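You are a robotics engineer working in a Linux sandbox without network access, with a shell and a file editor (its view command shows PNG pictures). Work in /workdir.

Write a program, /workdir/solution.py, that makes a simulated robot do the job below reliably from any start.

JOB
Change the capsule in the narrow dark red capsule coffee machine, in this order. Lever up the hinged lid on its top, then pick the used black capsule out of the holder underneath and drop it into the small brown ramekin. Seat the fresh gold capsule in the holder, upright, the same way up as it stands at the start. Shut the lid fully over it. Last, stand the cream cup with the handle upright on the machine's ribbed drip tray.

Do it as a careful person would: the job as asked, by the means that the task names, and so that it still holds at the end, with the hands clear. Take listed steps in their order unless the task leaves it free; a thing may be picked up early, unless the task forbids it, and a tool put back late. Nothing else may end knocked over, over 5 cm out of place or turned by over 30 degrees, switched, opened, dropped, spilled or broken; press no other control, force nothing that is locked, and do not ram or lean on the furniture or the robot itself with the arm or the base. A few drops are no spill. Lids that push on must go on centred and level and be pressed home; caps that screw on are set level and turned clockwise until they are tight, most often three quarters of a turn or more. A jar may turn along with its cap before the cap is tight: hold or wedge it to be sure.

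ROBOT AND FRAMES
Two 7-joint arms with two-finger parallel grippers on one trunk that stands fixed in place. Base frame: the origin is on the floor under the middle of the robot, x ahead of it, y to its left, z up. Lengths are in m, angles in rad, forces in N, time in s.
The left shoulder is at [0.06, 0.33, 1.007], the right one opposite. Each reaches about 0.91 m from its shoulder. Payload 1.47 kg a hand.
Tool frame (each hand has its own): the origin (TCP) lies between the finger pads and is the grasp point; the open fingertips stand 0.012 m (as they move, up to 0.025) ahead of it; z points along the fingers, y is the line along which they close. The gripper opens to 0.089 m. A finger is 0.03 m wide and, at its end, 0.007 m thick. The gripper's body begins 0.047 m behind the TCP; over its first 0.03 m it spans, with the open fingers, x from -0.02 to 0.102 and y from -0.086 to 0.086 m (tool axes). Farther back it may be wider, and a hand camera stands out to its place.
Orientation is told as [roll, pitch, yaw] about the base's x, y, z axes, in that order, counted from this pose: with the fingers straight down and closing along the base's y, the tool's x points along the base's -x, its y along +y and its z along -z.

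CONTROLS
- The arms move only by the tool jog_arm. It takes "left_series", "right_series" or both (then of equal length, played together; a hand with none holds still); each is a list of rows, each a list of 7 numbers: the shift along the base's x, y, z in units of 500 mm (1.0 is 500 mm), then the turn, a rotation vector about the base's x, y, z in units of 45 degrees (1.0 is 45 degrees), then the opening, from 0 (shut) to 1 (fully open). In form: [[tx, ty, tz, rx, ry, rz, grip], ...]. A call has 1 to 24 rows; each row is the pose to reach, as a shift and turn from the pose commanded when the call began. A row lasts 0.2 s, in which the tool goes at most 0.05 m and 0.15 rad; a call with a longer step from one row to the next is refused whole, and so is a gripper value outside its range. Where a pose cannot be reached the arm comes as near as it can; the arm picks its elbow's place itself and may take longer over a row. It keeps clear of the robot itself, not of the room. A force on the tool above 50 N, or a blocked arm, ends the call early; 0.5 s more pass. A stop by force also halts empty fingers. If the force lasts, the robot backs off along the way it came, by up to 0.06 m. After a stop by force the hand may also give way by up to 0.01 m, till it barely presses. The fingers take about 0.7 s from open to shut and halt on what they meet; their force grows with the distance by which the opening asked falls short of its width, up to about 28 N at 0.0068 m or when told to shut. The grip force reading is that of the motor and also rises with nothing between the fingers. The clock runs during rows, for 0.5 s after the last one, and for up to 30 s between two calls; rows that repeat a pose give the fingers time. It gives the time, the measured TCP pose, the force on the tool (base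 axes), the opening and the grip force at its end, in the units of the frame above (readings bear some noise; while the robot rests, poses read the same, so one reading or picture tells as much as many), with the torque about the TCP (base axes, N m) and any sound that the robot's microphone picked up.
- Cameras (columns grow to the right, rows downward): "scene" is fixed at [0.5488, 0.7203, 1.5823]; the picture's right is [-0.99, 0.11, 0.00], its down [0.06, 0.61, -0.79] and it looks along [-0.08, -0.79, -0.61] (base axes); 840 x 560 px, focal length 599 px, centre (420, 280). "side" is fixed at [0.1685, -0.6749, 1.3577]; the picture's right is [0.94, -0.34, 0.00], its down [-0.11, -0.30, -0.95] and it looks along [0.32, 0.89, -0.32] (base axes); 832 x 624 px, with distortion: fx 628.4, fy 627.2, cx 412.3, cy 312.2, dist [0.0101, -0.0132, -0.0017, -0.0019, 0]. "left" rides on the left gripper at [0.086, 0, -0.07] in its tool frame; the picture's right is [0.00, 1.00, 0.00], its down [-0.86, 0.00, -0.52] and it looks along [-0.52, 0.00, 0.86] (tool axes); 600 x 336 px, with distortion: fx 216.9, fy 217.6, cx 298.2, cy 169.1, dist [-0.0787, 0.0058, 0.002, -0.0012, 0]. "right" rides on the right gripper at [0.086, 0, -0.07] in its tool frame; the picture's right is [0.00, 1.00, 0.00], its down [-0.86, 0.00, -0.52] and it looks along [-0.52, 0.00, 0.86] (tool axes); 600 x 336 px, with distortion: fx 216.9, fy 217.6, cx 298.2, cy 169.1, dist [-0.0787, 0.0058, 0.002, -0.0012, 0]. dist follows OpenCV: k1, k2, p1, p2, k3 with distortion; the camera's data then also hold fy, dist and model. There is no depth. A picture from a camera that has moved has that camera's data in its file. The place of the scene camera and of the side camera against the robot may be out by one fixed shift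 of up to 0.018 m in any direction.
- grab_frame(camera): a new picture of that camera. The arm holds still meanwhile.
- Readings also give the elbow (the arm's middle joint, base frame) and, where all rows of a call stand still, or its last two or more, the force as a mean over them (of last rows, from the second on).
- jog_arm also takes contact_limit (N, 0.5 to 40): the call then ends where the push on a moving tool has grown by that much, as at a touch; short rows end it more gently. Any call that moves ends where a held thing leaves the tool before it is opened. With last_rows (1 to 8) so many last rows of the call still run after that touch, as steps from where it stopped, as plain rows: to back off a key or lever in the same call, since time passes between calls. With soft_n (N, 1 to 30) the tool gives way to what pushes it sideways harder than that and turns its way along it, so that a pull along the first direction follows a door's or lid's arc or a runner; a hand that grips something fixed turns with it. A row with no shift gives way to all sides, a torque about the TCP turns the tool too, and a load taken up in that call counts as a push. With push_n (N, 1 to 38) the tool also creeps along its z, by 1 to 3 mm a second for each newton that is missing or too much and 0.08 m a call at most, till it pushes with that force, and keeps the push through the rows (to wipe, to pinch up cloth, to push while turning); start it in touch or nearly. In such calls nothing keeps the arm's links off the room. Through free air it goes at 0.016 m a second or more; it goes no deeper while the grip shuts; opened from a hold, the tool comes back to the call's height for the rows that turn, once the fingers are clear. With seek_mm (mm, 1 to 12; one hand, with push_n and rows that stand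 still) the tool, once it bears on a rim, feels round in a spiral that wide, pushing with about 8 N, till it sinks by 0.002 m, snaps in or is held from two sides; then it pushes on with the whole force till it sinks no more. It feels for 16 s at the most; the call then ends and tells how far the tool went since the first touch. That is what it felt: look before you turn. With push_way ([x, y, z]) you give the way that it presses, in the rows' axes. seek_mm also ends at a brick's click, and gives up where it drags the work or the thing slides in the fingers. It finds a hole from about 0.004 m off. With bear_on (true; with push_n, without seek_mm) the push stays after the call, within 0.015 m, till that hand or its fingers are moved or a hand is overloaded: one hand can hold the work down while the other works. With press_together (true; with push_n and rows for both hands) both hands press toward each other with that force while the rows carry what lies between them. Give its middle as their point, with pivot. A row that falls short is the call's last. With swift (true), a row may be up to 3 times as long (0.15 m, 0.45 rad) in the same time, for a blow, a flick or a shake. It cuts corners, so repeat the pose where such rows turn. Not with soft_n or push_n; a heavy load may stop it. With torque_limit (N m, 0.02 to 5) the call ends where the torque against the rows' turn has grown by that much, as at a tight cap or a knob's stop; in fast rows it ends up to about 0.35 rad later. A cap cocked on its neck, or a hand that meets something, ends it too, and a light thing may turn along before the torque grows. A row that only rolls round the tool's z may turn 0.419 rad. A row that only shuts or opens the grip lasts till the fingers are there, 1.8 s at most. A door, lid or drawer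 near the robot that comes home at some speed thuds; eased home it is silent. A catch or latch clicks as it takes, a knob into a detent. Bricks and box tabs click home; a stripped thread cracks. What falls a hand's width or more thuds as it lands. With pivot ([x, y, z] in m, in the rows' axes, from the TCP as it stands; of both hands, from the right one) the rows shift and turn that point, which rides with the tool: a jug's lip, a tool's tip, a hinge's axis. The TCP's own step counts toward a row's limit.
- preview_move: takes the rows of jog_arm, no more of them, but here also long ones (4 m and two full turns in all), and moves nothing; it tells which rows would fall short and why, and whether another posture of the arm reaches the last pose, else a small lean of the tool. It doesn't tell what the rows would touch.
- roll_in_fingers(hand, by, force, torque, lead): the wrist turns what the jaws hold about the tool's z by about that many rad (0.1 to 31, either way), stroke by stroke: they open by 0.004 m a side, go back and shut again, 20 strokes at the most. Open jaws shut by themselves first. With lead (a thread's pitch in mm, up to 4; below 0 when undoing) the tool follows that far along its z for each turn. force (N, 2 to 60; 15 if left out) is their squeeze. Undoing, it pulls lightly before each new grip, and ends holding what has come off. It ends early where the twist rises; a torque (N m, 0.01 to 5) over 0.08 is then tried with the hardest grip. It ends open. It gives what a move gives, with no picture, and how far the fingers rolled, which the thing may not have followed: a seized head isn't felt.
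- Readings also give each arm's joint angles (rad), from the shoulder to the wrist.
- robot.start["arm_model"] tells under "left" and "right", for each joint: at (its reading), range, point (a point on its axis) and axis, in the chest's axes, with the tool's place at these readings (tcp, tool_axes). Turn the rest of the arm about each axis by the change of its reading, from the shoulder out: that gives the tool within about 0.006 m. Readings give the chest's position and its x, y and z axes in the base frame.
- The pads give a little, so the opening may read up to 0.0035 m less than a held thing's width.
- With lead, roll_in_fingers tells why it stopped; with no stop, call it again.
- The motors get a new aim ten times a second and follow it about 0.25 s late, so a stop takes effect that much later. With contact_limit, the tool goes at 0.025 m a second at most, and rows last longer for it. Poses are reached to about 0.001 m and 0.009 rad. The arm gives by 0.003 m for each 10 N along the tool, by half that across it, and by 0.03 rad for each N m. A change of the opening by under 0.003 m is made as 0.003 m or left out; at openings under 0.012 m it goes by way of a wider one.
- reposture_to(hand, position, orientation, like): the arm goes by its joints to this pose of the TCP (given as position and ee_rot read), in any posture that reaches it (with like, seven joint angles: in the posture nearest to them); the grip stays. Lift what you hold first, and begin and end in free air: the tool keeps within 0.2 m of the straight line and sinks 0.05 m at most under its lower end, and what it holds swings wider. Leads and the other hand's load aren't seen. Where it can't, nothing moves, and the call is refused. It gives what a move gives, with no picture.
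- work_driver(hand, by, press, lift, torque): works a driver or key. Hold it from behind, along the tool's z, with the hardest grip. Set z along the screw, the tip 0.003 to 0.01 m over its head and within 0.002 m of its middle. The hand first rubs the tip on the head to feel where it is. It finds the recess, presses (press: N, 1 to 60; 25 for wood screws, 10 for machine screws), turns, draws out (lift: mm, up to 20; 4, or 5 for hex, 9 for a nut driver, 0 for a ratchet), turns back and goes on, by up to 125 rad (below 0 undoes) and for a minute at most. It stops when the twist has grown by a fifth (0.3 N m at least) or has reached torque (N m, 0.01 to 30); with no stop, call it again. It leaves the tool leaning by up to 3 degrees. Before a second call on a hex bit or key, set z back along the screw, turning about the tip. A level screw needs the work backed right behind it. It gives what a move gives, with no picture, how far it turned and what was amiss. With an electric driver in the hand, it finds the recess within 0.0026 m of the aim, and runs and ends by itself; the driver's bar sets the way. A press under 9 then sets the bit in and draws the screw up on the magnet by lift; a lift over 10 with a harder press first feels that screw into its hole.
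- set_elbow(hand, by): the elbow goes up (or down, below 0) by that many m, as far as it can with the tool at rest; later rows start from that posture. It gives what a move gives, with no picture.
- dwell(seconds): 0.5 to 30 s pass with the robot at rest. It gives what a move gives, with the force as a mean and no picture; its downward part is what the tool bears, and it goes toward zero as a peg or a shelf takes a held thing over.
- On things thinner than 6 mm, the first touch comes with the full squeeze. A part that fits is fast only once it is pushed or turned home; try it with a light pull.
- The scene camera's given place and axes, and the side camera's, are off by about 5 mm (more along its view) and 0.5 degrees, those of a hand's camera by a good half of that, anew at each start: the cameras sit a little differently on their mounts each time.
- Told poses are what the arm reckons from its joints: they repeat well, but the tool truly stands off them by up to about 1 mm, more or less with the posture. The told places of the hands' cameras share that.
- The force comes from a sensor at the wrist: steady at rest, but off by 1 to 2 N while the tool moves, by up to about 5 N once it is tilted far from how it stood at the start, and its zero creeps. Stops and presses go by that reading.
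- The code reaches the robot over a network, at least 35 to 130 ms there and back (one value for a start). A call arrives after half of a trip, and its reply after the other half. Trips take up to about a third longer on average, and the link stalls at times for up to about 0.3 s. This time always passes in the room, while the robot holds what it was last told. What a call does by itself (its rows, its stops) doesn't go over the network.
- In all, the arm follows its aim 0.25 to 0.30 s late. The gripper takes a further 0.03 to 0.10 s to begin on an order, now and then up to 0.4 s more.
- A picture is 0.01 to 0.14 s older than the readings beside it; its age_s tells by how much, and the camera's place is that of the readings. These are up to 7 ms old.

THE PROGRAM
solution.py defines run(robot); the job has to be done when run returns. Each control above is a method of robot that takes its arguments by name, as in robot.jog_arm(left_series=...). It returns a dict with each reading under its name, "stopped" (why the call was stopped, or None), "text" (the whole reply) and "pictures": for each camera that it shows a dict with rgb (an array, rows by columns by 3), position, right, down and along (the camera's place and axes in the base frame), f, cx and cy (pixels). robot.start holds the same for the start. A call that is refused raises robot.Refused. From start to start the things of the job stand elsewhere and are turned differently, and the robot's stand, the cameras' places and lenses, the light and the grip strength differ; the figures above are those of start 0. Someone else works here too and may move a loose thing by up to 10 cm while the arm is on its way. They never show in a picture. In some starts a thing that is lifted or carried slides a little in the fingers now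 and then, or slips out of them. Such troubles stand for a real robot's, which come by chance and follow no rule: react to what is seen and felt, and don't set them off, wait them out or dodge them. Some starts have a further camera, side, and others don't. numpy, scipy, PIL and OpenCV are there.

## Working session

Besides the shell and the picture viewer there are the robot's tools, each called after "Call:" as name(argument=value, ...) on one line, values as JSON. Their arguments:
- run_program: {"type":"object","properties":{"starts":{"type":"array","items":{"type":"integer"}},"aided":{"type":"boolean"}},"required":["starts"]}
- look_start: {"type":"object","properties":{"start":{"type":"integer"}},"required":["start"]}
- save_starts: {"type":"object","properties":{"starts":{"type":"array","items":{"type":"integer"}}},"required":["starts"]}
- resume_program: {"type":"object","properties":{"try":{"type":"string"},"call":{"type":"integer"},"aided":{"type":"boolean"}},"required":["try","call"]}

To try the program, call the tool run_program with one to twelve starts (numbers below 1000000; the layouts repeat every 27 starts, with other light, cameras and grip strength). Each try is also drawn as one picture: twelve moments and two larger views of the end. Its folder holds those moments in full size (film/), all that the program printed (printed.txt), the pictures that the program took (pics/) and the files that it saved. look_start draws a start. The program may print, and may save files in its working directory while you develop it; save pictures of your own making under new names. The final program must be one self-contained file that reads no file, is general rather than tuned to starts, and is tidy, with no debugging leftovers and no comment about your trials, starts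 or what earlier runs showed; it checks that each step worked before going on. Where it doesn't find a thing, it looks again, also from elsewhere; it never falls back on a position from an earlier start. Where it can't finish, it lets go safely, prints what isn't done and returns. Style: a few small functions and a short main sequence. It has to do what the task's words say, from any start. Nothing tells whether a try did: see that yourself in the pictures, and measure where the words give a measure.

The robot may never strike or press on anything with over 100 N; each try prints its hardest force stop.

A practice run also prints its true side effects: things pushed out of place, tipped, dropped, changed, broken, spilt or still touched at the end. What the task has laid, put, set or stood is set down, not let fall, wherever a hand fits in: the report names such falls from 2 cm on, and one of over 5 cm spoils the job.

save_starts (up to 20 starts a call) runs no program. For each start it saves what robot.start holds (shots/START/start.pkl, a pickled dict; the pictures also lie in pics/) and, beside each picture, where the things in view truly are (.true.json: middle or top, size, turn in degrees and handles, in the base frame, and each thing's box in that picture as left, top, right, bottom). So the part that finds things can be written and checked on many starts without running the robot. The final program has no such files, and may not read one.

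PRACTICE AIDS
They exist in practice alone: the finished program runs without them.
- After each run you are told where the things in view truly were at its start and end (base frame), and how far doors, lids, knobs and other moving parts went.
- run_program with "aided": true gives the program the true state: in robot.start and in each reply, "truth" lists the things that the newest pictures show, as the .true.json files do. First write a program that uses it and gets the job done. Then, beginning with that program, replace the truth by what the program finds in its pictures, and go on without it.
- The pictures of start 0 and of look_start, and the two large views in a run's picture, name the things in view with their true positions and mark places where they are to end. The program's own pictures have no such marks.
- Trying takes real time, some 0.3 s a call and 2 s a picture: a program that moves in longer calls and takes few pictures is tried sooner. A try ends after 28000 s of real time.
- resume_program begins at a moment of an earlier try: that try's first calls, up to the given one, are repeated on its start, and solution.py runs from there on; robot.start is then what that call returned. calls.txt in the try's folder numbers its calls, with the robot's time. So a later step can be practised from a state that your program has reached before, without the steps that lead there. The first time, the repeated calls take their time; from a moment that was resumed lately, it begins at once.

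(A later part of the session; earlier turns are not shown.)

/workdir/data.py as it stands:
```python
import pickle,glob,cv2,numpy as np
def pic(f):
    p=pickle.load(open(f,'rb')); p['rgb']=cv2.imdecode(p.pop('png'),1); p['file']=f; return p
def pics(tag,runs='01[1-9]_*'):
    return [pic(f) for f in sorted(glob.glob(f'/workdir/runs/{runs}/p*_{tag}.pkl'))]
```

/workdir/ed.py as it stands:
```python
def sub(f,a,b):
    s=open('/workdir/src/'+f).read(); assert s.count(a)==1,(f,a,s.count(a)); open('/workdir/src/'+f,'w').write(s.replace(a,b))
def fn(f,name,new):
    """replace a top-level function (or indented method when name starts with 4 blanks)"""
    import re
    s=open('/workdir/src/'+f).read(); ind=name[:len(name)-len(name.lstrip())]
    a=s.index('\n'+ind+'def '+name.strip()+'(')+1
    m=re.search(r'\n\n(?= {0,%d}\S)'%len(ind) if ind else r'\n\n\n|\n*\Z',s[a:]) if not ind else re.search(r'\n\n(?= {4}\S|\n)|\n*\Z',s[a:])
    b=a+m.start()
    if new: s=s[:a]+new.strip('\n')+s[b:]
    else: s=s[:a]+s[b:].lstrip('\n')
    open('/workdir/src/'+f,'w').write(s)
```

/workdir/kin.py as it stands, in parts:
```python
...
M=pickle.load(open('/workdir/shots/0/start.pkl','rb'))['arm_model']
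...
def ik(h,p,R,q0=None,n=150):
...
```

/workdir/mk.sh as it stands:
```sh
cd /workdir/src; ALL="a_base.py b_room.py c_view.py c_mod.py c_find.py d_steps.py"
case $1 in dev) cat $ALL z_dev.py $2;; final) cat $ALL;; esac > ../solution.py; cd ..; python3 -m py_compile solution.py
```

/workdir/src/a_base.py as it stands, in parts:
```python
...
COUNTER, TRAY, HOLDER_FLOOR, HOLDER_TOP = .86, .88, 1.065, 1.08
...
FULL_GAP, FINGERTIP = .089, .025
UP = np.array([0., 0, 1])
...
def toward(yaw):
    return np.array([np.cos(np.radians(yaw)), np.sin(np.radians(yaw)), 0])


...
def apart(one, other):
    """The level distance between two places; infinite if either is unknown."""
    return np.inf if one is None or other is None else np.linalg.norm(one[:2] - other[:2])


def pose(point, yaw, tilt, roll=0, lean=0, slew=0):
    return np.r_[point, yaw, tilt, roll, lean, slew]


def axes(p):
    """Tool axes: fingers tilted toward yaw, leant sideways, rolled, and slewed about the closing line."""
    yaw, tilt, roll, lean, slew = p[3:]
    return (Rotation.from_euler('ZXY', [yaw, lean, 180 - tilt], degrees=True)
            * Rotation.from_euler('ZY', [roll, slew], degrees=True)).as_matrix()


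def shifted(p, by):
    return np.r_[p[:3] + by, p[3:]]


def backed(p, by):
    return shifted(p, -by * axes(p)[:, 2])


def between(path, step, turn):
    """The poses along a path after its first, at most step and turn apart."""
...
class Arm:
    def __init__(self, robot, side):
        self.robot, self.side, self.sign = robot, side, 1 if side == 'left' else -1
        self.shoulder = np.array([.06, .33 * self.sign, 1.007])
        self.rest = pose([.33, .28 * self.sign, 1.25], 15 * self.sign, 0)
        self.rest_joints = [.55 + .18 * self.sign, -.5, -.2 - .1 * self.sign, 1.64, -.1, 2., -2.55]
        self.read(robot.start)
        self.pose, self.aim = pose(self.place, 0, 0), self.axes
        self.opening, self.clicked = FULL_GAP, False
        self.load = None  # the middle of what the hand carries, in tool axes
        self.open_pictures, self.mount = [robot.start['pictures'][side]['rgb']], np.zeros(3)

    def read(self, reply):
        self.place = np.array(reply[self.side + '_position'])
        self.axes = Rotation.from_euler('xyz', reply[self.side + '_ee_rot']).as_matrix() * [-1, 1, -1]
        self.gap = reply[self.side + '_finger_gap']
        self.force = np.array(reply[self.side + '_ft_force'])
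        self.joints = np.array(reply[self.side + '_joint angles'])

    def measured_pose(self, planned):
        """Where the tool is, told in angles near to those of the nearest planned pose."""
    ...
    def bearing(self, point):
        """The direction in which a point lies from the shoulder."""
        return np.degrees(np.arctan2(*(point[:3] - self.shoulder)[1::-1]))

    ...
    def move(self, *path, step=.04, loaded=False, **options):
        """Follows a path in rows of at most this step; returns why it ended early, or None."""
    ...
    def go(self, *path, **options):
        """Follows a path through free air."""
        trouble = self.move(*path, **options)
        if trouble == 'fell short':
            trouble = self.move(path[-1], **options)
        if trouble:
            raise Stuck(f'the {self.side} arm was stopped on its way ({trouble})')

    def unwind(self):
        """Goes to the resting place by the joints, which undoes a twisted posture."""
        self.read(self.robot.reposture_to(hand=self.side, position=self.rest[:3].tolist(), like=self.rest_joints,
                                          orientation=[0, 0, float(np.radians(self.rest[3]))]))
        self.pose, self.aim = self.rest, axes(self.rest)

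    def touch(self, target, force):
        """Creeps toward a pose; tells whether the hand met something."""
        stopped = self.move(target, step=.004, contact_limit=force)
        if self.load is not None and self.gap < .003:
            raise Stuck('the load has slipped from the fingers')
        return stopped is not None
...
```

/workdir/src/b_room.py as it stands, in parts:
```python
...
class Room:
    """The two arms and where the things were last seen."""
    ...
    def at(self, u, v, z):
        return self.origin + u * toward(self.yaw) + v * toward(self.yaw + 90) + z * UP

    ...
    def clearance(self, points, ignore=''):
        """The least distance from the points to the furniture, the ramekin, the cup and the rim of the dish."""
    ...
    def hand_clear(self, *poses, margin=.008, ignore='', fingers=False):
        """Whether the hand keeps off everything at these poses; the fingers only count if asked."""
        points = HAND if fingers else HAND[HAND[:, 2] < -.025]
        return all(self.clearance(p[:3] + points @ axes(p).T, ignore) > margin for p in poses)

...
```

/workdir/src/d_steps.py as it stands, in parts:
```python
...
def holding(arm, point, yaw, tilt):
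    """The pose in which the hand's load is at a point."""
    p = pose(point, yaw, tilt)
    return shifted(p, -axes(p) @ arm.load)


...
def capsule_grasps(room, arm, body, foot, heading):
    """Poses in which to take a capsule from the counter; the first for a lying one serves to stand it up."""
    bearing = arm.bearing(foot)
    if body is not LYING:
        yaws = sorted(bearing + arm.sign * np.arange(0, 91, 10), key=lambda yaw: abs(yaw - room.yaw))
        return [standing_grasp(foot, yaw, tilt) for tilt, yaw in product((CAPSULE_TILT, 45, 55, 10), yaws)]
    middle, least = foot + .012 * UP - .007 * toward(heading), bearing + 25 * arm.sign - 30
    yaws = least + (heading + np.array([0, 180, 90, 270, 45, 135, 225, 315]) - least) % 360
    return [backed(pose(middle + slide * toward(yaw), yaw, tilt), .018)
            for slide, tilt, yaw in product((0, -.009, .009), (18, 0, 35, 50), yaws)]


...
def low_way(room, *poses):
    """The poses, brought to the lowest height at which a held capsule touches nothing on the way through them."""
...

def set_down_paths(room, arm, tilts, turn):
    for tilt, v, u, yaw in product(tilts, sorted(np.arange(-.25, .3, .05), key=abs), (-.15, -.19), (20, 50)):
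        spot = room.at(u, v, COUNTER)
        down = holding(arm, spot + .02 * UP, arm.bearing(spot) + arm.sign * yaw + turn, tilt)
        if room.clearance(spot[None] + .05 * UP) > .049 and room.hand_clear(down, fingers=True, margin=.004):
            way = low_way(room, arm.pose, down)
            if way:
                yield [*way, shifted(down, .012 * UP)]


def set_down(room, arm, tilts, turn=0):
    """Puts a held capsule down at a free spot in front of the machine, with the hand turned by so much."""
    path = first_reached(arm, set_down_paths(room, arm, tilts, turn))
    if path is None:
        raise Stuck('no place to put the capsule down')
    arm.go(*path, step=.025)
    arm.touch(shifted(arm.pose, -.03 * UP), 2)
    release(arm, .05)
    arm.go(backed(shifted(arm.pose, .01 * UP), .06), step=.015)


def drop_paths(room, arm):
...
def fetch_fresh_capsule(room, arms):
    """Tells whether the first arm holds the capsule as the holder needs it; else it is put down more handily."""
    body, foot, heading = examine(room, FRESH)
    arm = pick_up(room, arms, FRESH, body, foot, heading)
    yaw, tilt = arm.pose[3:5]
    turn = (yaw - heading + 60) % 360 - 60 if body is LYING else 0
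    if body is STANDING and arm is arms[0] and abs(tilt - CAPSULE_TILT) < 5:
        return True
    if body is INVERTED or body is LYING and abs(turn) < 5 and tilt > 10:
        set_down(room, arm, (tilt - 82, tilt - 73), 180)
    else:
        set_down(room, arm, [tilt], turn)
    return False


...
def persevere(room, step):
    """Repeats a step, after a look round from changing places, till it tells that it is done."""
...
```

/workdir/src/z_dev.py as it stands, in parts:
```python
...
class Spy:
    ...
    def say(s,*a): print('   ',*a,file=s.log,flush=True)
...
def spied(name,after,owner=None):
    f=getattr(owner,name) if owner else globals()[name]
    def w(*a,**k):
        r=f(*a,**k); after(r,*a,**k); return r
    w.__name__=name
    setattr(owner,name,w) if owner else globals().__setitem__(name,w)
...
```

```bash
cd /workdir && python3 - <<'E'
from ed import *
sub('a_base.py',"self.pose, self.aim = pose(self.place, 0, 0), self.axes","self.pose, self.aim = self.measured_pose([self.rest]), self.axes")
E
cat > src/x_resume.py <<'E'
FIRST=2
def _run(robot):
    if not robot.start.get('pictures'): robot.start=dict(robot.start,pictures={c:robot.grab_frame(camera=c)['pictures'][c] for c in('left','right')})
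    room = Room(robot)
    for arm in room.arms: arm.opening=FULL_GAP if arm.gap>.085 else arm.gap
    steps = [open_lid, remove_used_capsule, seat_fresh_capsule, shut_lid, serve_cup][FIRST:FIRST+1]
    while steps and persevere(room, steps[0]):
        steps.pop(0)
    print('left:',steps)
E
sh mk.sh dev x_resume.py
```

```text
(no output)
```

Call:
resume_program(try="runs/016_start5", call=101, aided=true)

```text
start 5: the program ran to its end; ended at 433 s after 212 calls; force stops 0; side effects: none; picture: runs/017_start5/film.png
truly, at the start (base frame, m): capsule machine lid middle [0.723, 0.09, 1.097], turned to -0.0 degrees (shut 0.0, open 80.0); ramekin middle [0.53, 0.043, 0.881], turned 25.0 degrees; coffee capsule middle [0.56, 0.235, 0.877], turned 180.0 degrees; capsule holder top [0.735, 0.09, 1.065], turned -90.0 degrees; breakfast cup middle [0.602, -0.391, 0.898], turned -166.0 degrees; capsule machine drip tray top [0.722, 0.09, 0.88], turned -90.0 degrees
truly, at the end (base frame, m): capsule machine lid middle [0.774, 0.09, 1.147], turned to 79.8 degrees (shut 0.0, open 80.0); coffee capsule middle [0.533, 0.043, 0.877], turned 179.0 degrees; ramekin middle [0.53, 0.043, 0.881], turned 25.0 degrees; coffee capsule middle [0.737, 0.09, 1.078], turned 24.0 degrees; capsule holder top [0.736, 0.091, 1.065], turned -90.0 degrees; breakfast cup middle [0.602, -0.391, 0.898], turned -166.0 degrees; capsule machine drip tray top [0.723, 0.091, 0.88], turned -90.0 degrees; long coffee button middle [0.861, 0.054, 1.091], slid to -0.0 (shut 0.0, open 0.003); espresso button middle [0.861, 0.126, 1.091], slid to -0.0 (shut 0.0, open 0.003); capsule machine power switch middle [0.781, 0.05, 1.0], turned to 0.1 degrees (shut 0.0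, open 50.0); capsule coffee machine middle [0.824, 0.09, 0.972], turned -90.0 degrees; clear water tank middle [0.944, 0.09, 0.972], turned -90.0 degrees; blender jug middle [0.82, 0.365, 1.113], turned -90.0 degrees; blender lid middle [0.82, 0.39, 1.222], turned -90.0 degrees; coffee machine lid middle [0.838, -0.23, 1.166], turned to -0.0 degrees (shut 0.0, open 100.0); capsule dish middle [0.6, 0.24, 0.871], turned 180.0 degrees
truly, parts that move: capsule machine lid turns from 0 (shut) to 80 (open) degrees: -0 at the start, -0 to 80 on the way, 79.8 at the end; kettle lid turns from 0 (shut) to 82 (open) degrees: -0 at the start, -0 to -0 on the way, -0 at the end; coffee machine switch turns from -7 (shut) to 7 (open) degrees: -7 at the start, -7 to -7 on the way, -7 at the end; kettle switch turns from 0 (shut) to 14 (open) degrees: 0 at the start, 0 to 0 on the way, 0 at the end; coffee machine lid turns from 0 (shut) to 100 (open) degrees: -0 at the start, -0 to -0 on the way, -0 at the end; tea towel drawer slides from 0 (shut) to 328 (open) mm: -0 at the start, -0 to -0 on the way, -0 at the end; capsule machine power switch turns from 0 (shut) to 50 (open) degrees: 0 at the start, 0 to 0.1 on the way, 0.1 at the end; long coffee button slides from 0 (shut) to 3 (open) mm: -0 at the start, -0 to -0 on the way, -0 at the end
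seat_fresh_capsule: it found no way there; nothing moved
seat_fresh_capsule: it found no way there; nothing moved
seat_fresh_capsule: the left arm was stopped on its way (stopped in row 4 (left hand): the held thing left the tool; the commanded pose is now the measured one)
left: []
calls 209 previews 55 real 504
```

```bash
cd /workdir && cat > lg.sh <<'E'
# lg.sh run [from to] : compact log
sed -n "${2:-1},${3:-9999}p" runs/$1/log.txt | grep -v "survey\|AFAR\|LOC [dcr][a-z]* 3\|withdraw\| pic \|FIT holder\|look_into_holder" | sed 's/<seat_fresh_capsule//; s/<fetch_fresh_capsule//; s/<remove_used_capsule//; s/ o [0-9]* g/ g/; s/  */ /g; s/(left hand)//; s/(right hand)//' | cut -c1-${W:-200}
E
sh lg.sh 017_start5 | head -120
```

```text
8 176.0 jog r find<find_cup [ 0.6013 -0.431 1.0478] F [-0.7 -0.1 -0.3] g 0.0887 q [-0.4 0.2 0.1 1.6 0.2 1.4 -1.5] 
 LOC cup 1 err [ 1. -1.] 0.38
 HANDLE 195 -166.0
15 183.8 jog l find<look_round [0.5661 0.0753 1.0237] F [-0.5 0.3 0.8] g 0.0887 q [ 0.7 0.4 -0.5 1.3 0.4 1.6 -2.1] e dish[0.6,0.24,0.871]/0/180.0
 LOC ramekin 1 err [2. 0.] 0.38
 HOLDER None
 LOC fresh capsule 3 err [ 5.5 -0.5] 1.35
24 196.2 jog l find<examine [0.6249 0.1617 0.9619] F [-0.2 0.3 0. ] g 0.0887 q [ 0.7 0.5 -0.7 1.5 0.6 1.3 -1.8] 
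 LOC fresh capsule 1 err [0.5 1.5] 0.92
30 204.6 jog l examine [0.6007 0.1151 0.9728] F [-0.1 0.1 0.6] g 0.0887 q [ 1.1 0.2 -0.7 2. -0. 0.6 -2.8] 
 ATT fresh capsule L err [ 2. -0.] 10.0 {'centre': [0.614, 0.112, 0.872], 'yaw': -82.0, 'tilt': 108, 'foot_top_z': [0.851, 0.893]}
34 206.7 jog l pick_up [0.5909 0.1073 0.9688] F [0.1 0.1 0.5] g 0.0497 q [ 1.2 0.2 -0.7 1.9 -0. 0.8 -2.5] 
35 207.8 jog l pick_up [0.6032 0.1098 0.9151] F [-0.3 -0.4 0. ] g 0.0497 q [ 1.1 0.3 -0.7 1.9 0.1 0.7 -2.6] 
 SHOWS fresh capsule True 0.58
37 210.4 jog l touch<pick_up [0.6038 0.1098 0.8867] F [-0.2 0.3 0.9] g 0.0497 q [ 1. 0.4 -0.7 2. 0.1 0.6 -2.6] STOP 8 : touch 
38 211.2 jog l pick_up [0.6036 0.1095 0.8887] F [ 0. -0.2 0.3] g 0.0497 q [ 1. 0.4 -0.7 2. 0.1 0.6 -2.6] 
39 212.4 jog l fingers<grip [0.6037 0.1096 0.8889] F [0.3 0. 0.6] g 0.0344 q [ 1. 0.4 -0.7 2. 0.1 0.6 -2.6] gold[0.613,0.112,0.872]/109/-82.0
40 213.4 jog l pick_up [0.6039 0.1096 0.9034] F [ 0. -0.2 0.1] g 0.0344 q [ 1.1 0.4 -0.7 2. 0.1 0.6 -2.6] gold[0.613,0.112,0.887]/109/-82.0
42 218.3 jog l set_down [0.567 0.1263 0.9303] F [-0.4 0.6 0.2] g 0.0344 q [ 0.9 0.2 -0.8 2. 0.7 0.9 -1.6] gold[0.567,0.123,0.911]/65/8.0
43 223.4 jog l set_down [0.5346 0.1413 0.9063] F [0.6 0.1 1.2] g 0.0344 q [ 2.1 1.2 -1.4 2.4 2.6 0.3 -1.2] gold[0.549,0.141,0.893]/27/89.0
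44 225.1 jog l touch<set_down [0.5349 0.1408 0.8926] F [ 0.5 -0.1 1. ] g 0.034 q [ 2.1 1.3 -1.4 2.4 2.6 0.3 -1.2] STOP 6 : touch gold[0.547,0.14,0.88]/16/89.0
45 226.4 jog l fingers<release [0.5349 0.1408 0.8926] F [ 0.7 -0.1 1. ] g 0.05 q [ 2.1 1.3 -1.4 2.4 2.6 0.3 -1.2] gold[0.541,0.141,0.873]/0/90.0
46 228.0 jog l set_down [0.4802 0.1421 0.9287] F [0.7 0.1 1. ] g 0.0504 q [ 2.3 1.1 -1.5 2.5 2.5 0.2 -1.3] 
50 232.3 jog l let_go [0.3835 0.2185 1.1401] F [ 0.6 -0.1 0.7] g 0.05 q [ 3.1 0.9 -2.7 2.4 3.1 -0.5 -2.7] 
57 236.8 jog l let_go [0.3736 0.2238 1.1453] F [0.7 0. 1.2] g 0.0504 q [ 3.1 0.9 -2.7 2.4 3. -0.6 -2.6] 
 HOLDER None
 LOC fresh capsule 3 err [2.5 1.5] 1.25
77 268.6 jog l find<examine [0.5732 0.1837 0.9621] F [-0.6 0. -0.3] g 0.0887 q [ 0.5 0.3 -0.4 1.7 0.3 1.3 -2.2] 
 LOC fresh capsule 1 err [-0.5 0.5] 1.0
81 272.1 jog l examine [0.5478 0.1402 0.9751] F [-0.6 -0.1 -0.1] g 0.0887 q [ 0.6 0. -0.3 2. -0.1 0.9 -2.8] 
 ATT fresh capsule S err [0.5 0. ] 0.0 {'centre': [0.541, 0.141, 0.873], 'yaw': 90.0, 'tilt': 0, 'foot_top_z': [0.86, 0.887]}
85 275.3 jog l pick_up [0.5202 0.1413 0.9783] F [0.1 0.1 0.5] g 0.0403 q [ 0.6 -0.2 -0.2 2.4 -0.5 0.5 -2.4] 
86 276.3 jog l pick_up [0.5402 0.1408 0.9295] F [0. 0.1 0.7] g 0.0403 q [ 0.6 -0. -0.2 2.4 -0.6 0.4 -2.3] 
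 SHOWS fresh capsule True 0.93
88 278.4 jog l touch<pick_up [0.5403 0.1412 0.9033] F [-0.1 0.1 0.6] g 0.0403 q [ 0.6 0. -0.2 2.4 -0.6 0.3 -2.2] 
89 279.4 jog l fingers<grip [0.5408 0.1411 0.904 ] F [0.2 0.2 2.7] g 0.0236 q [ 0.6 0. -0.2 2.4 -0.6 0.3 -2.2] gold[0.543,0.141,0.874]/0/95.0
90 280.4 jog l pick_up [0.5402 0.1406 0.9179] F [-0.1 0. 0.5] g 0.0236 q [ 0.6 -0. -0.2 2.4 -0.6 0.3 -2.3] gold[0.542,0.141,0.887]/0/95.0
91 281.8 jog l lower_into_holder [0.5956 0.1124 0.9294] F [-0.3 0.2 0.2] g 0.0 q [ 0.6 0.2 -0.2 2.2 -0.5 0.4 -2.3] STOP 4 : the held thing left the tool gold[0.576,0.135,0.872]/109/-170.0
 STUCK the left arm was stopped on its way (stopped in row 4 : the held thing left the tool; the commanded pose is now the measured one)
92 283.4 jog l let_go [0.5655 0.1124 0.9808] F [0.1 0. 0.3] g 0.0 q [ 0.6 -0. -0.1 2.2 -0.5 0.5 -2.4] 
 HOLDER None
 LOC fresh capsule 3 err [-0.5 -2.5] 1.44
107 305.4 jog l find<examine [0.6058 0.1741 0.9618] F [-0.7 0. 0.6] g 0.0887 q [ 0.4 0.4 -0.3 1.5 0.4 1.4 -2.2] 
 LOC fresh capsule 1 err [ 1.5 -2.5] 0.96
111 308.8 jog l examine [0.5854 0.1324 0.9741] F [-0.3 -0.1 -0.2] g 0.0887 q [ 0.6 0.2 -0.2 1.9 -0. 0.9 -2.9] 
 ATT fresh capsule L err [-1. -2.5] 240.0 {'centre': [0.576, 0.135, 0.872], 'yaw': -170.0, 'tilt': 109, 'foot_top_z': [0.846, 0.899]}
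113 preview way_to_capsule<pick_up ['row 4, 5, 6, 7 (row 4: joint 7 at its end (1 is at the shoulder); short by 0.002 m and 1.9']
116 312.4 jog l pick_up [0.5699 0.1231 0.969 ] F [-0.4 -0.5 0. ] g 0.05 q [ 0.8 0.3 -0.4 1.7 -0.2 1.1 -1.5] 
117 313.4 jog l pick_up [0.5762 0.1337 0.9166] F [-0.1 -0.8 0.1] g 0.05 q [ 0.8 0.3 -0.3 1.8 -0.2 1. -1.5] 
 SHOWS fresh capsule True 1.0
119 316.1 jog l touch<pick_up [0.5762 0.1337 0.8866] F [-0.6 -0.6 0.3] g 0.05 q [ 0.8 0.4 -0.3 1.9 -0.2 0.9 -1.5] STOP 8 : touch 
120 317.0 jog l pick_up [0.576 0.1338 0.8883] F [-0.3 -0.6 0. ] g 0.05 q [ 0.8 0.4 -0.3 1.9 -0.2 0.9 -1.5] 
121 318.5 jog l fingers<grip [0.5761 0.1338 0.8887] F [-0.5 -0.7 0.2] g 0.0356 q [ 0.8 0.4 -0.3 1.9 -0.2 0.9 -1.5] gold[0.577,0.134,0.872]/109/-172.0
122 319.5 jog l pick_up [0.576 0.1339 0.9032] F [-0.2 -0.5 0. ] g 0.0356 q [ 0.8 0.3 -0.3 1.9 -0.3 1. -1.5] gold[0.577,0.134,0.887]/109/-172.0
124 324.4 jog l set_down [0.5463 0.3302 0.9381] F [-0.6 -0.6 0.1] g 0.0356 q [ 0.5 0.4 -0.7 1.7 0.3 1.5 0. ] gold[0.545,0.331,0.922]/108/-38.0
125 325.6 jog l set_down [0.545 0.3403 0.9054] F [-0.8 -0.5 -0.1] g 0.0356 q [ 0.5 0.4 -0.7 1.7 0.4 1.4 0.1] gold[0.543,0.341,0.889]/109/-31.0
126 327.5 jog l touch<set_down [0.5445 0.3401 0.8885] F [-1. -0.1 0. ] g 0.0356 q [ 0.5 0.5 -0.7 1.8 0.4 1.4 0.1] STOP 6 : touch gold[0.543,0.341,0.872]/109/-31.0
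127 328.3 jog l fingers<release [0.5444 0.34 0.8886] F [-0.7 -0.4 -0.3] g 0.05 q [ 0.5 0.5 -0.7 1.8 0.4 1.4 0.1] gold[0.543,0.341,0.872]/109/-29.0
128 329.9 jog l set_down [0.5615 0.3468 0.9562] F [-0.6 -0.3 -0.3] g 0.05 q [ 0.5 0.4 -0.7 1.6 0.3 1.6 0.1] 
 HOLDER None
 LOC fresh capsule 3 err [5.5 3. ] 1.36
146 357.0 jog l find<examine [0.5833 0.3802 0.962 ] F [-0.5 0.1 -0.2] g 0.0887 q [ 0.6 0.5 -1. 1.6 0.5 1.5 -2.8] 
 LOC fresh capsule 1 err [4.5 1. ] 0.93
150 359.9 jog l examine [0.5548 0.3439 0.9742] F [-0.2 -0.3 0.1] g 0.0887 q [ 1.1 -0.1 -1.1 2.1 -0.2 0.9 -2.7] 
 ATT fresh capsule L err [3. 0.] 20.0 {'centre': [0.543, 0.341, 0.872], 'yaw': -29.0, 'tilt': 109, 'foot_top_z': [0.846, 0.899]}
154 362.1 jog l pick_up [0.5226 0.3322 0.9697] F [ 0. -0.2 0.3] g 0.05 q [ 1. -0.3 -0.9 2.3 -0.6 0.8 -2.4] 
155 363.2 jog l pick_up [0.5339 0.3361 0.9163] F [-0.1 -0.2 0.6] g 0.05 q [ 1. -0.2 -1. 2.4 -0.5 0.6 -2.4] 
 SHOWS fresh capsule True 1.0
157 365.9 jog l touch<pick_up [0.5339 0.3371 0.8869] F [ 0.2 -0.1 0.7] g 0.05 q [ 1.1 -0.1 -1.1 2.4 -0.4 0.5 -2.5] STOP 8 : touch 
158 366.7 jog l pick_up [0.534 0.3363 0.8889] F [ 0. -0.3 0.4] g 0.05 q [ 1.1 -0.1 -1.1 2.4 -0.4 0.5 -2.5] 
159 367.7 jog l fingers<grip [0.5339 0.3364 0.8888] F [ 0.1 -0.2 0.5] g 0.034 q [ 1.1 -0.1 -1.1 2.4 -0.4 0.5 -2.5] 
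160 368.9 jog l pick_up [0.5341 0.3366 0.9039] F [ 0.2 -0.3 0.1] g 0.034 q [ 1. -0.1 -1. 2.4 -0.4 0.5 -2.5] gold[0.544,0.341,0.888]/109/-29.0
162 373.6 jog l set_down [0.5344 0.2289 0.9371] F [-0.2 0.5 0.3] g 0.0331 q [ 1. -0. -0.9 2.2 0.6 0.8 -1.6] gold[0.535,0.226,0.918]/64/-35.0
163 377.6 jog l set_down [0.5347 0.1397 0.9062] F [ 0.6 -0.1 1.1] g 0.0328 q [ 2.8 -0.8 -1.9 2.5 0.8 -1.4 -0.8] gold[0.548,0.139,0.891]/27/20.0
164 379.2 jog l touch<set_down [0.5344 0.1395 0.8951] F [ 0.5 -0.1 1.2] g 0.0324 q [ 2.8 -0.9 -2. 2.5 0.8 -1.5 -0.8] STOP 5 : touch gold[0.547,0.139,0.88]/22/19.0
165 380.0 jog l fingers<release [0.5344 0.1396 0.8952] F [0.7 0. 1.1] g 0.05 q [ 2.8 -0.9 -2. 2.5 0.8 -1.5 -0.8] gold[0.551,0.139,0.873]/0/19.0
166 381.6 jog l set_down [0.481 0.1419 0.9313] F [ 0.7 -0.2 1.1] g 0.05 q [ 2.8 -0.7 -1.8 2.6 0.9 -1.5 -0.7] 
 HOLDER None
 LOC fresh capsule 3 err [1.8 0.2] 1.33
186 410.7 jog l find<examine [0.5829 0.1803 0.9611] F [0. 0. 0.1] g 0.0887 q [ 0.5 0.4 -0.4 1.6 0.4 1.3 -2.2] 
 LOC fresh capsule 1 err [-0.2 2.2] 1.0
190 414.2 jog l examine [0.5587 0.1403 0.974 ] F [-0.1 -0.2 0. ] g 0.0887 q [ 0.7 0.1 -0.3 2. -0. 0.9 -2.9] 
 ATT fresh capsule S err [0.8 0.2] 0.0 {'centre': [0.551, 0.139, 0.873], 'yaw': 19.0, 'tilt': 0, 'foot_top_z': [0.86, 0.887]}
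194 416.5 jog l pick_up [0.5307 0.1395 0.9784] F [0.2 0. 0.4] g 0.0403 q [ 0.7 -0.2 -0.3 2.4 -0.5 0.5 -2.3] 
195 417.6 jog l pick_up [0.5504 0.139 0.9298] F [0.1 0.1 0.8] g 0.0403 q [ 0.7 -0. -0.3 2.3 -0.5 0.4 -2.3] 
 SHOWS fresh capsule True 0.92
197 419.7 jog l touch<pick_up [0.5507 0.1393 0.9035] F [0.3 0.3 0.6] g 0.0403 q [ 0.7 0. -0.3 2.4 -0.6 0.3 -2.2] 
198 420.7 jog l fingers<grip [0.5511 0.1392 0.9049] F [0.7 0.2 3.2] g 0.0232 q [ 0.7 0. -0.3 2.4 -0.6 0.3 -2.2] gold[0.553,0.139,0.874]/0/23.0
199 421.7 jog l pick_up [0.5499 0.1395 0.9174] F [0.1 0.1 0.2] g 0.0232 q [ 0.7 0. -0.3 2.4 -0.6 0.3 -2.3] gold[0.552,0.139,0.886]/0/23.0
200 424.7 jog l lower_into_holder [0.64 0.0906 1.1365] F [ 0.2 -0.3 0. ] g 0.0232 q [ 0.6 0.2 -0.1 1.6 -0.2 1. -2.6] gold[0.642,0.091,1.105]/0/24.0
201 426.6 jog l lower_into_holder [0.7348 0.0902 1.1371] F [ 0. -0.5 0.1] g 0.0232 q [ 0.5 0.5 -0.2 1. -0.1 1.1 -2.8] gold[0.737,0.09,1.106]/0/24.0
203 427.6 jog l lower_into_holder [0.7349 0.09 1.1317] F [ 0.3 -0.1 0.6] g 0.0232 q [ 0.5 0.5 -0.2 1.1 -0.1 1.1 -2.8] gold[0.737,0.09,1.1]/0/24.0
204 429.8 jog l touch<lower_into_holder [0.7348 0.0898 1.1103] F [ 0.1 -0.3 1.7] g 0.0229 q [ 0.5 0.5 -0.2 1.2 -0.1 1. -2.7] STOP 8 : touch gold[0.737,0.09,1.079]/0/24.0
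205 431.1 jog l fingers<release [0.7348 0.0901 1.11 ] F [ 0.3 -0.1 0.6] g 0.0275 q [ 0.5 0.5 -0.2 1.2 -0.1 1. -2.7] gold[0.737,0.09,1.078]/0/24.0
206 432.1 jog l lower_into_holder [0.7348 0.0904 1.127 ] F [0.3 0.2 0.4] g 0.0275 q [ 0.5 0.5 -0.2 1.1 -0.1 1.1 -2.7] 
 HOLDER fresh capsule
 UPRIGHT True 0.88
```

```bash
cd /workdir && awk '$1>=46 && $1<=68 || $1>=166 && $1<=176' runs/017_start5/log.txt | grep -v " pic " | sed 's/  */ /g' | cut -c1-220; grep -n "repos" runs/017_start5/calls.txt | cut -c1-250; cat kin.py | head -60
```

```text
46 228.0 jog l set_down<fetch_fresh_capsule [0.4802 0.1421 0.9287] F [0.7 0.1 1. ] o 0 g 0.0504 q [ 2.3 1.1 -1.5 2.5 2.5 0.2 -1.3] 
47 229.4 jog l withdraw<survey [0.481 0.142 1.0601] F [1. 0.2 1. ] o 0 g 0.0504 q [ 2.7 0.6 -2. 2.4 2.1 -0.3 -1.3] 
48 preview withdraw<survey ['row 1, 2, 3, 4 (row 1: joint 1, 5 at its end (1 is at the shoulder); short by 0.048 m and ']
49 231.2 jog l withdraw<survey [0.3955 0.2198 1.1332] F [0.6 0. 1. ] o 0 g 0.0504 q [ 3.1 0.8 -2.7 2.4 3.1 -0.5 -2.7] 
50 232.3 jog l let_go [0.3835 0.2185 1.1401] F [ 0.6 -0.1 0.7] o 1 g 0.05 q [ 3.1 0.9 -2.7 2.4 3.1 -0.5 -2.7] 
51 233.1 jog l withdraw<let_go [0.3836 0.2185 1.14 ] F [ 0.6 -0.1 0.6] o 0 g 0.05 q [ 3.1 0.9 -2.7 2.4 3.1 -0.5 -2.7] 
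52 preview withdraw<let_go ['row 1, 2, 3, 4 (row 1: joint 1, 5 at its end (1 is at the shoulder); short by 0.034 m and ']
53 234.0 jog l withdraw<let_go [0.3786 0.2252 1.1419] F [ 0.6 -0.3 0.9] o 1 g 0.0504 q [ 3.1 0.9 -2.7 2.4 3. -0.5 -2.7] 
54 235.1 jog l withdraw<survey [0.3798 0.224 1.142 ] F [ 0.5 -0.1 1. ] o 1 g 0.0504 q [ 3.1 0.9 -2.7 2.4 3.1 -0.5 -2.7] 
55 preview withdraw<survey ['row 1, 2, 3, 4 (row 1: joint 1, 5 at its end (1 is at the shoulder); short by 0.033 m and ']
56 235.9 jog l withdraw<survey [0.3798 0.2251 1.1422] F [ 0.6 -0.1 0.8] o 1 g 0.0504 q [ 3.1 0.9 -2.7 2.4 3. -0.5 -2.7] 
57 236.8 jog l let_go [0.3736 0.2238 1.1453] F [0.7 0. 1.2] o 0 g 0.0504 q [ 3.1 0.9 -2.7 2.4 3. -0.6 -2.6] 
58 237.7 jog l withdraw<let_go [0.3739 0.2238 1.1453] F [ 0.8 -0.1 1. ] o 0 g 0.0504 q [ 3.1 0.9 -2.7 2.4 3. -0.6 -2.6] 
59 preview withdraw<let_go ['row 1, 2, 3, 4 (row 1: joint 1, 5 at its end (1 is at the shoulder); short by 0.032 m and ']
60 238.6 jog l withdraw<let_go [0.3702 0.2296 1.146 ] F [0.5 0. 0.9] o 1 g 0.0504 q [ 3.1 0.9 -2.7 2.4 3. -0.6 -2.6] 
61 245.2 rep l unwind<withdraw [0.3295 0.2797 1.2502] F [-0.2 -0.4 -0.2] o 1 g 0.05 q [ 0.7 -0.5 -0.3 1.6 -0.1 2. -2.5] 
62 247.2 jog l survey<look_round [0.3303 0.1807 1.2499] F [-0.5 -0.3 -0.1] o 0 g 0.0887 q [ 0.7 -0.4 -0.1 1.6 -0.1 2. -2.3] 
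63 248.4 jog r survey<look_round [ 0.3303 -0.3799 1.2501] F [-0.4 0.3 0.5] o 0 g 0.0887 q [-0.1 -0.5 -0. 1.6 -0. 2. -3. ] 
67 255.1 jog r withdraw<look_into_holder [ 0.3299 -0.3797 1.2501] F [-0.4 -0.2 -0.1] o 0 g 0.0887 q [-0.1 -0.5 -0. 1.6 -0. 2. -3. ] 
166 381.6 jog l set_down<fetch_fresh_capsule [0.481 0.1419 0.9313] F [ 0.7 -0.2 1.1] o 1 g 0.05 q [ 2.8 -0.7 -1.8 2.6 0.9 -1.5 -0.7] 
167 383.0 jog l withdraw<survey [0.4811 0.1416 1.0598] F [ 0.7 -0.1 1. ] o 0 g 0.05 q [ 2.3 -0.6 -1.2 2.5 1.3 -1.3 -1.1] 
168 preview withdraw<survey ['row 2, 3, 4 (row 2: joint 6, 7 at its end (1 is at the shoulder); short by 0.018 m and 0.1']
169 384.7 jog l withdraw<survey [0.3752 0.2392 1.15 ] F [0.4 0.1 1.1] o 1 g 0.05 q [ 1.6 -0.8 -0.3 2.6 1.7 -1.4 -1.5] 
170 389.3 rep l unwind<withdraw [0.3303 0.2798 1.2505] F [-0.2 -0.1 0.2] o 0 g 0.05 q [ 0.7 -0.5 -0.3 1.6 -0.1 2. -2.5] 
171 390.3 jog l survey<look_round [0.3302 0.2301 1.2508] F [-0.4 0.1 0.3] o 1 g 0.0887 q [ 0.7 -0.4 -0.2 1.6 -0.1 2. -2.4] 
172 391.3 jog r survey<look_round [ 0.3294 -0.3303 1.2501] F [-0.2 -0.4 0.8] o 0 g 0.0887 q [-0. -0.5 0. 1.7 0. 2. -2.9] 
176 397.9 jog r withdraw<look_into_holder [ 0.3294 -0.3299 1.2502] F [ 0. -0.4 0.6] o 0 g 0.0887 q [-0. -0.5 0. 1.7 0. 2. -2.9] 
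51:51 88.3 s reposture_to
162:162 245.2 s reposture_to
271:271 389.3 s reposture_to
import numpy as np,pickle
from scipy.spatial.transform import Rotation as Rot
from scipy.optimize import least_squares
M=pickle.load(open('/workdir/shots/0/start.pkl','rb'))['arm_model']
R0=np.diag([-1.,1,-1])
def tool(yaw,tilt,roll=0):
    "tilt>0: fingers point forward along azimuth yaw; roll about tool z (deg)"
    return (Rot.from_euler('ZY',[yaw,-tilt],degrees=True).as_matrix()@R0@Rot.from_euler('z',roll,degrees=True).as_matrix())
def fk(h,q,all=False):
    m=M[h];R=np.eye(3);t=np.zeros(3);pts=[];ax=[]
    for i in range(7):
        a=np.array(m['axis'][i]);p=np.array(m['point'][i])
        pts.append(R@p+t+[0,0,1.007]);ax.append(R@a)
        r=Rot.from_rotvec(a/np.linalg.norm(a)*(q[i]-m['at'][i])).as_matrix()
        t=t+R@(p-r@p);R=R@r
    P=R@np.array(m['tcp'])+t+[0,0,1.007];Q=R@np.array(m['tool_axes']).T
    return (P,Q,np.array(pts),np.array(ax)) if all else (P,Q)
def ik(h,p,R,q0=None,n=150):
    m=M[h];q=np.array(m['at'] if q0 is None else q0,float);lo,hi=np.array(m['range']).T
    for _ in range(n):
        P,Q,pts,ax=fk(h,q,True)
        e=np.r_[p-P,.3*Rot.from_matrix(R@Q.T).as_rotvec()]
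        if np.linalg.norm(e)<2e-4:break
        J=np.vstack([np.cross(ax,P-pts).T,.3*ax.T])
        d=J.T@np.linalg.solve(J@J.T+3e-4*np.eye(6),e)
        q=np.clip(q+d/max(1,np.abs(d).max()/.2),lo,hi)
    return q,np.linalg.norm(e)
if __name__=='__main__':
    np.set_printoptions(precision=2,suppress=True)
    for h,p in [('left',[.735,.04,1.10]),('left',[.735,.14,1.10]),('left',[.685,.04,1.10]),('left',[.735,.04,1.16]),('left',[.57,-.25,.9]),('left',[.756,-.042,.9]),('left',[.482,-.204,.9]),('right',[.65,.14,.93])]:
        for yaw in (0,-20,-40) if h=='left' else (0,20,40):
            print(h,p,yaw,[(t,round(float(ik(h,np.array(p),tool(yaw,t))[1])*1000)) for t in (0,10,20,30,40,50)], ik(h,np.array(p),tool(yaw,30))[0])
```

```bash
cd /workdir && cat > t_i.py <<'E'
from pl import *
from kin import ik,M
print(np.round(M['left']['range'],2).tolist())
q0=np.array([1.1,.4,-.7,2.,.1,.6,-2.6]); p0=pose([.604,.11,.93],10,18)
q0,e=ik('left',p0[:3],axes(p0),q0)
rest=pose([.33,.28,1.25],15,0)
for spot in ([.55,.14],[.58,0],[.58,-.15],[.5,.3]):
  for turn in (20,50,75):
    b=np.degrees(np.arctan2(spot[1]-.33,spot[0]-.06))
    p1=pose([*spot,.90],b+turn+180,-64); q=q0; lo=9
    for p in between([p0,p1],.02,5): q,e=ik('left',p[:3],axes(p),q); lo=min(lo,abs(q[5]))
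    q1=q
    for p in between([p1,shifted(p1,.15*UP),rest],.02,5): q,e2=ik('left',p[:3],axes(p),q)
    print(spot,turn,q1,round(lo,2),round(e,3),'back',q,round(e2,3))
E
python3 t_i.py
```

```text
[[-3.05, 3.05], [-2.02, 2.06], [-3.05, 3.05], [-0.05, 3.16], [-3.05, 3.05], [-1.66, 3.11], [-3.05, 3.05]]
[0.55, 0.14] 20 [ 1.95  0.91 -1.41  2.3   3.05  0.18 -2.03] 0.15 0.0 back [ 3.05  0.59 -3.05  1.77  3.05 -1.24 -3.05] 0.896
[0.55, 0.14] 50 [ 1.72  1.14 -1.25  1.82  3.01 -0.5  -1.58] 0.0 0.0 back [ 3.05  0.59 -3.05  1.77  3.05 -1.24 -3.05] 0.896
[0.55, 0.14] 75 [ 1.93  1.68 -1.57  2.02  0.71  0.96  1.16] 0.0 0.0 back [ 3.05  0.48 -2.99  1.64  0.08  1.98 -2.8 ] 0.0
[0.58, 0] 20 [ 1.79  0.92 -1.21  1.95  3.05  0.1  -2.09] 0.1 0.0 back [ 3.05  0.01  3.05  1.17  3.05 -1.66  0.37] 0.197
[0.58, 0] 50 [ 1.48  1.06 -0.82  1.41  2.49 -0.7  -1.26] 0.02 0.0 back [ 3.05  0.01  3.05  1.17  3.05 -1.66  0.37] 0.197
[0.58, 0] 75 [ 1.82  1.67 -1.6   1.64  0.66  1.02  1.22] 0.05 0.0 back [ 3.05  0.48 -2.99  1.64  0.08  1.98 -2.8 ] 0.0
[0.58, -0.15] 20 [ 1.63  1.02 -1.    1.5   2.9  -0.05 -1.96] 0.0 0.0 back [ 0.06  1.11  3.05  0.63  1.87 -1.66 -3.05] 0.698
[0.58, -0.15] 50 [ 1.88  1.63 -1.51  1.62  0.92  0.54  0.81] 0.01 0.0 back [ 2.84  0.5  -2.87  1.64  0.14  1.99 -2.89] 0.0
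[0.58, -0.15] 75 [ 1.63  1.63 -1.62  1.09  0.58  1.17  1.34] 0.18 0.0 back [ 3.01  0.49 -2.96  1.64  0.09  1.98 -2.82] 0.0
[0.5, 0.3] 20 [-1.14 -0.95  1.57  2.58  3.05  0.19 -1.95] 0.01 0.0 back [ 3.05  0.01  3.05  1.17  3.05 -1.66  0.37] 0.197
[0.5, 0.3] 50 [ 1.24  0.57 -0.58  2.31  1.84 -0.86 -0.44] 0.03 0.0 back [ 3.05  0.01  3.05  1.17  3.05 -1.66  0.37] 0.197
[0.5, 0.3] 75 [ 0.05  0.25  0.52  2.25 -1.2   1.44  2.51] 0.01 0.0 back [ 1.84 -0.88 -0.59  1.57 -0.59  2.27 -1.85] 0.0
```

```bash
cd /workdir && python3 - <<'E'
from ed import *
D='d_steps.py'
sub(D,"foot + .012 * UP - .007 * toward(heading), bearing","foot + .012 * UP, bearing")
sub(D,"(18, 0, 35, 50), yaws","(35, 20, 0, 50), yaws")
sub(D,"(tilt - 82, tilt - 73)","(tilt - 80, tilt - 70)")
fn(D,'set_down_paths','''
def set_down_paths(room, arm, tilts, turn):
    """Ways to free spots at an easy distance; a hand that has to tilt backward turns first."""
    spots = [room.at(u, v, COUNTER) for u, v in product((-.15, -.19), np.arange(-.3, .31, .05))]
    spots = [spot for spot in spots if room.clearance(spot[None] + .05 * UP) > .049]
    for tilt, spot, yaw in product(tilts, sorted(spots, key=lambda spot: abs(apart(spot, arm.shoulder) - .63)), (20, 50)):
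        down = holding(arm, spot + .02 * UP, arm.bearing(spot) + arm.sign * yaw + turn, tilt)
        if room.hand_clear(down, fingers=True, margin=.004):
            way = low_way(room, arm.pose, pose(down[:3], down[3], max(tilt, 0)), down)
            if way:
                yield [*way, shifted(down, .012 * UP)]
''')
sub(D,'''    arm.go(backed(shifted(arm.pose, .01 * UP), .06), step=.015)
''','''    arm.go(backed(shifted(arm.pose, .01 * UP), .06), step=.015)
    arm.move(shifted(path[1], .06 * UP))
''')
fn('a_base.py','    unwind','''
    def unwind(self):
        """Goes to the resting place by the joints, which undoes a twisted posture."""
        for rise in (0, .05, -.05, .1, -.1):
            goal = shifted(self.rest, rise * UP)
            with suppress(self.robot.Refused):
                self.read(self.robot.reposture_to(hand=self.side, position=goal[:3].tolist(), like=self.rest_joints,
                                                  orientation=[0, 0, float(np.radians(goal[3]))]))
                self.pose, self.aim = goal, axes(goal)
                return
''')
E
cat > src/x_fault.py <<'E'
ROOM=[]; spied('__init__',lambda r,room,robot:ROOM.append(room),Room)
RNG=[]; LEFT={'remove_used_capsule':1,'seat_fresh_capsule':1,'serve_cup':1}
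def FAULT(s,name,kw,who):
    if name!='jog_arm' or not ROOM: return None
    if not RNG: RNG.append(np.random.default_rng(int(abs(s.start['left_position'][0]*7+s.start['right_position'][1])*1e5)))
    rng=RNG[0]; h='left' if 'left_series' in kw else 'right'; arm=ROOM[0].arms[h=='right']; rows=kw[h+'_series']; step=who[-1] if who else ''
    if arm.load is None or arm.opening or len(rows)<4 or 'contact_limit' in kw or not LEFT.get(step) or rng.random()>len(rows)/(28 if step!='serve_cup' else 60): return None
    LEFT[step]-=1; k=int(rng.integers(1,len(rows)-1)); s.say('FAULT row',k,'of',len(rows))
    s.r.jog_arm(**{h+'_series':rows[:k]+[r[:6]+[.5] for r in rows[k:k+2]]})
    r=dict(s.r.jog_arm(**{h+'_series':[[0]*7]})); r['stopped']='injected slip'; return r
E
sh mk.sh dev x_fault.py
```

```text
(no output)
```

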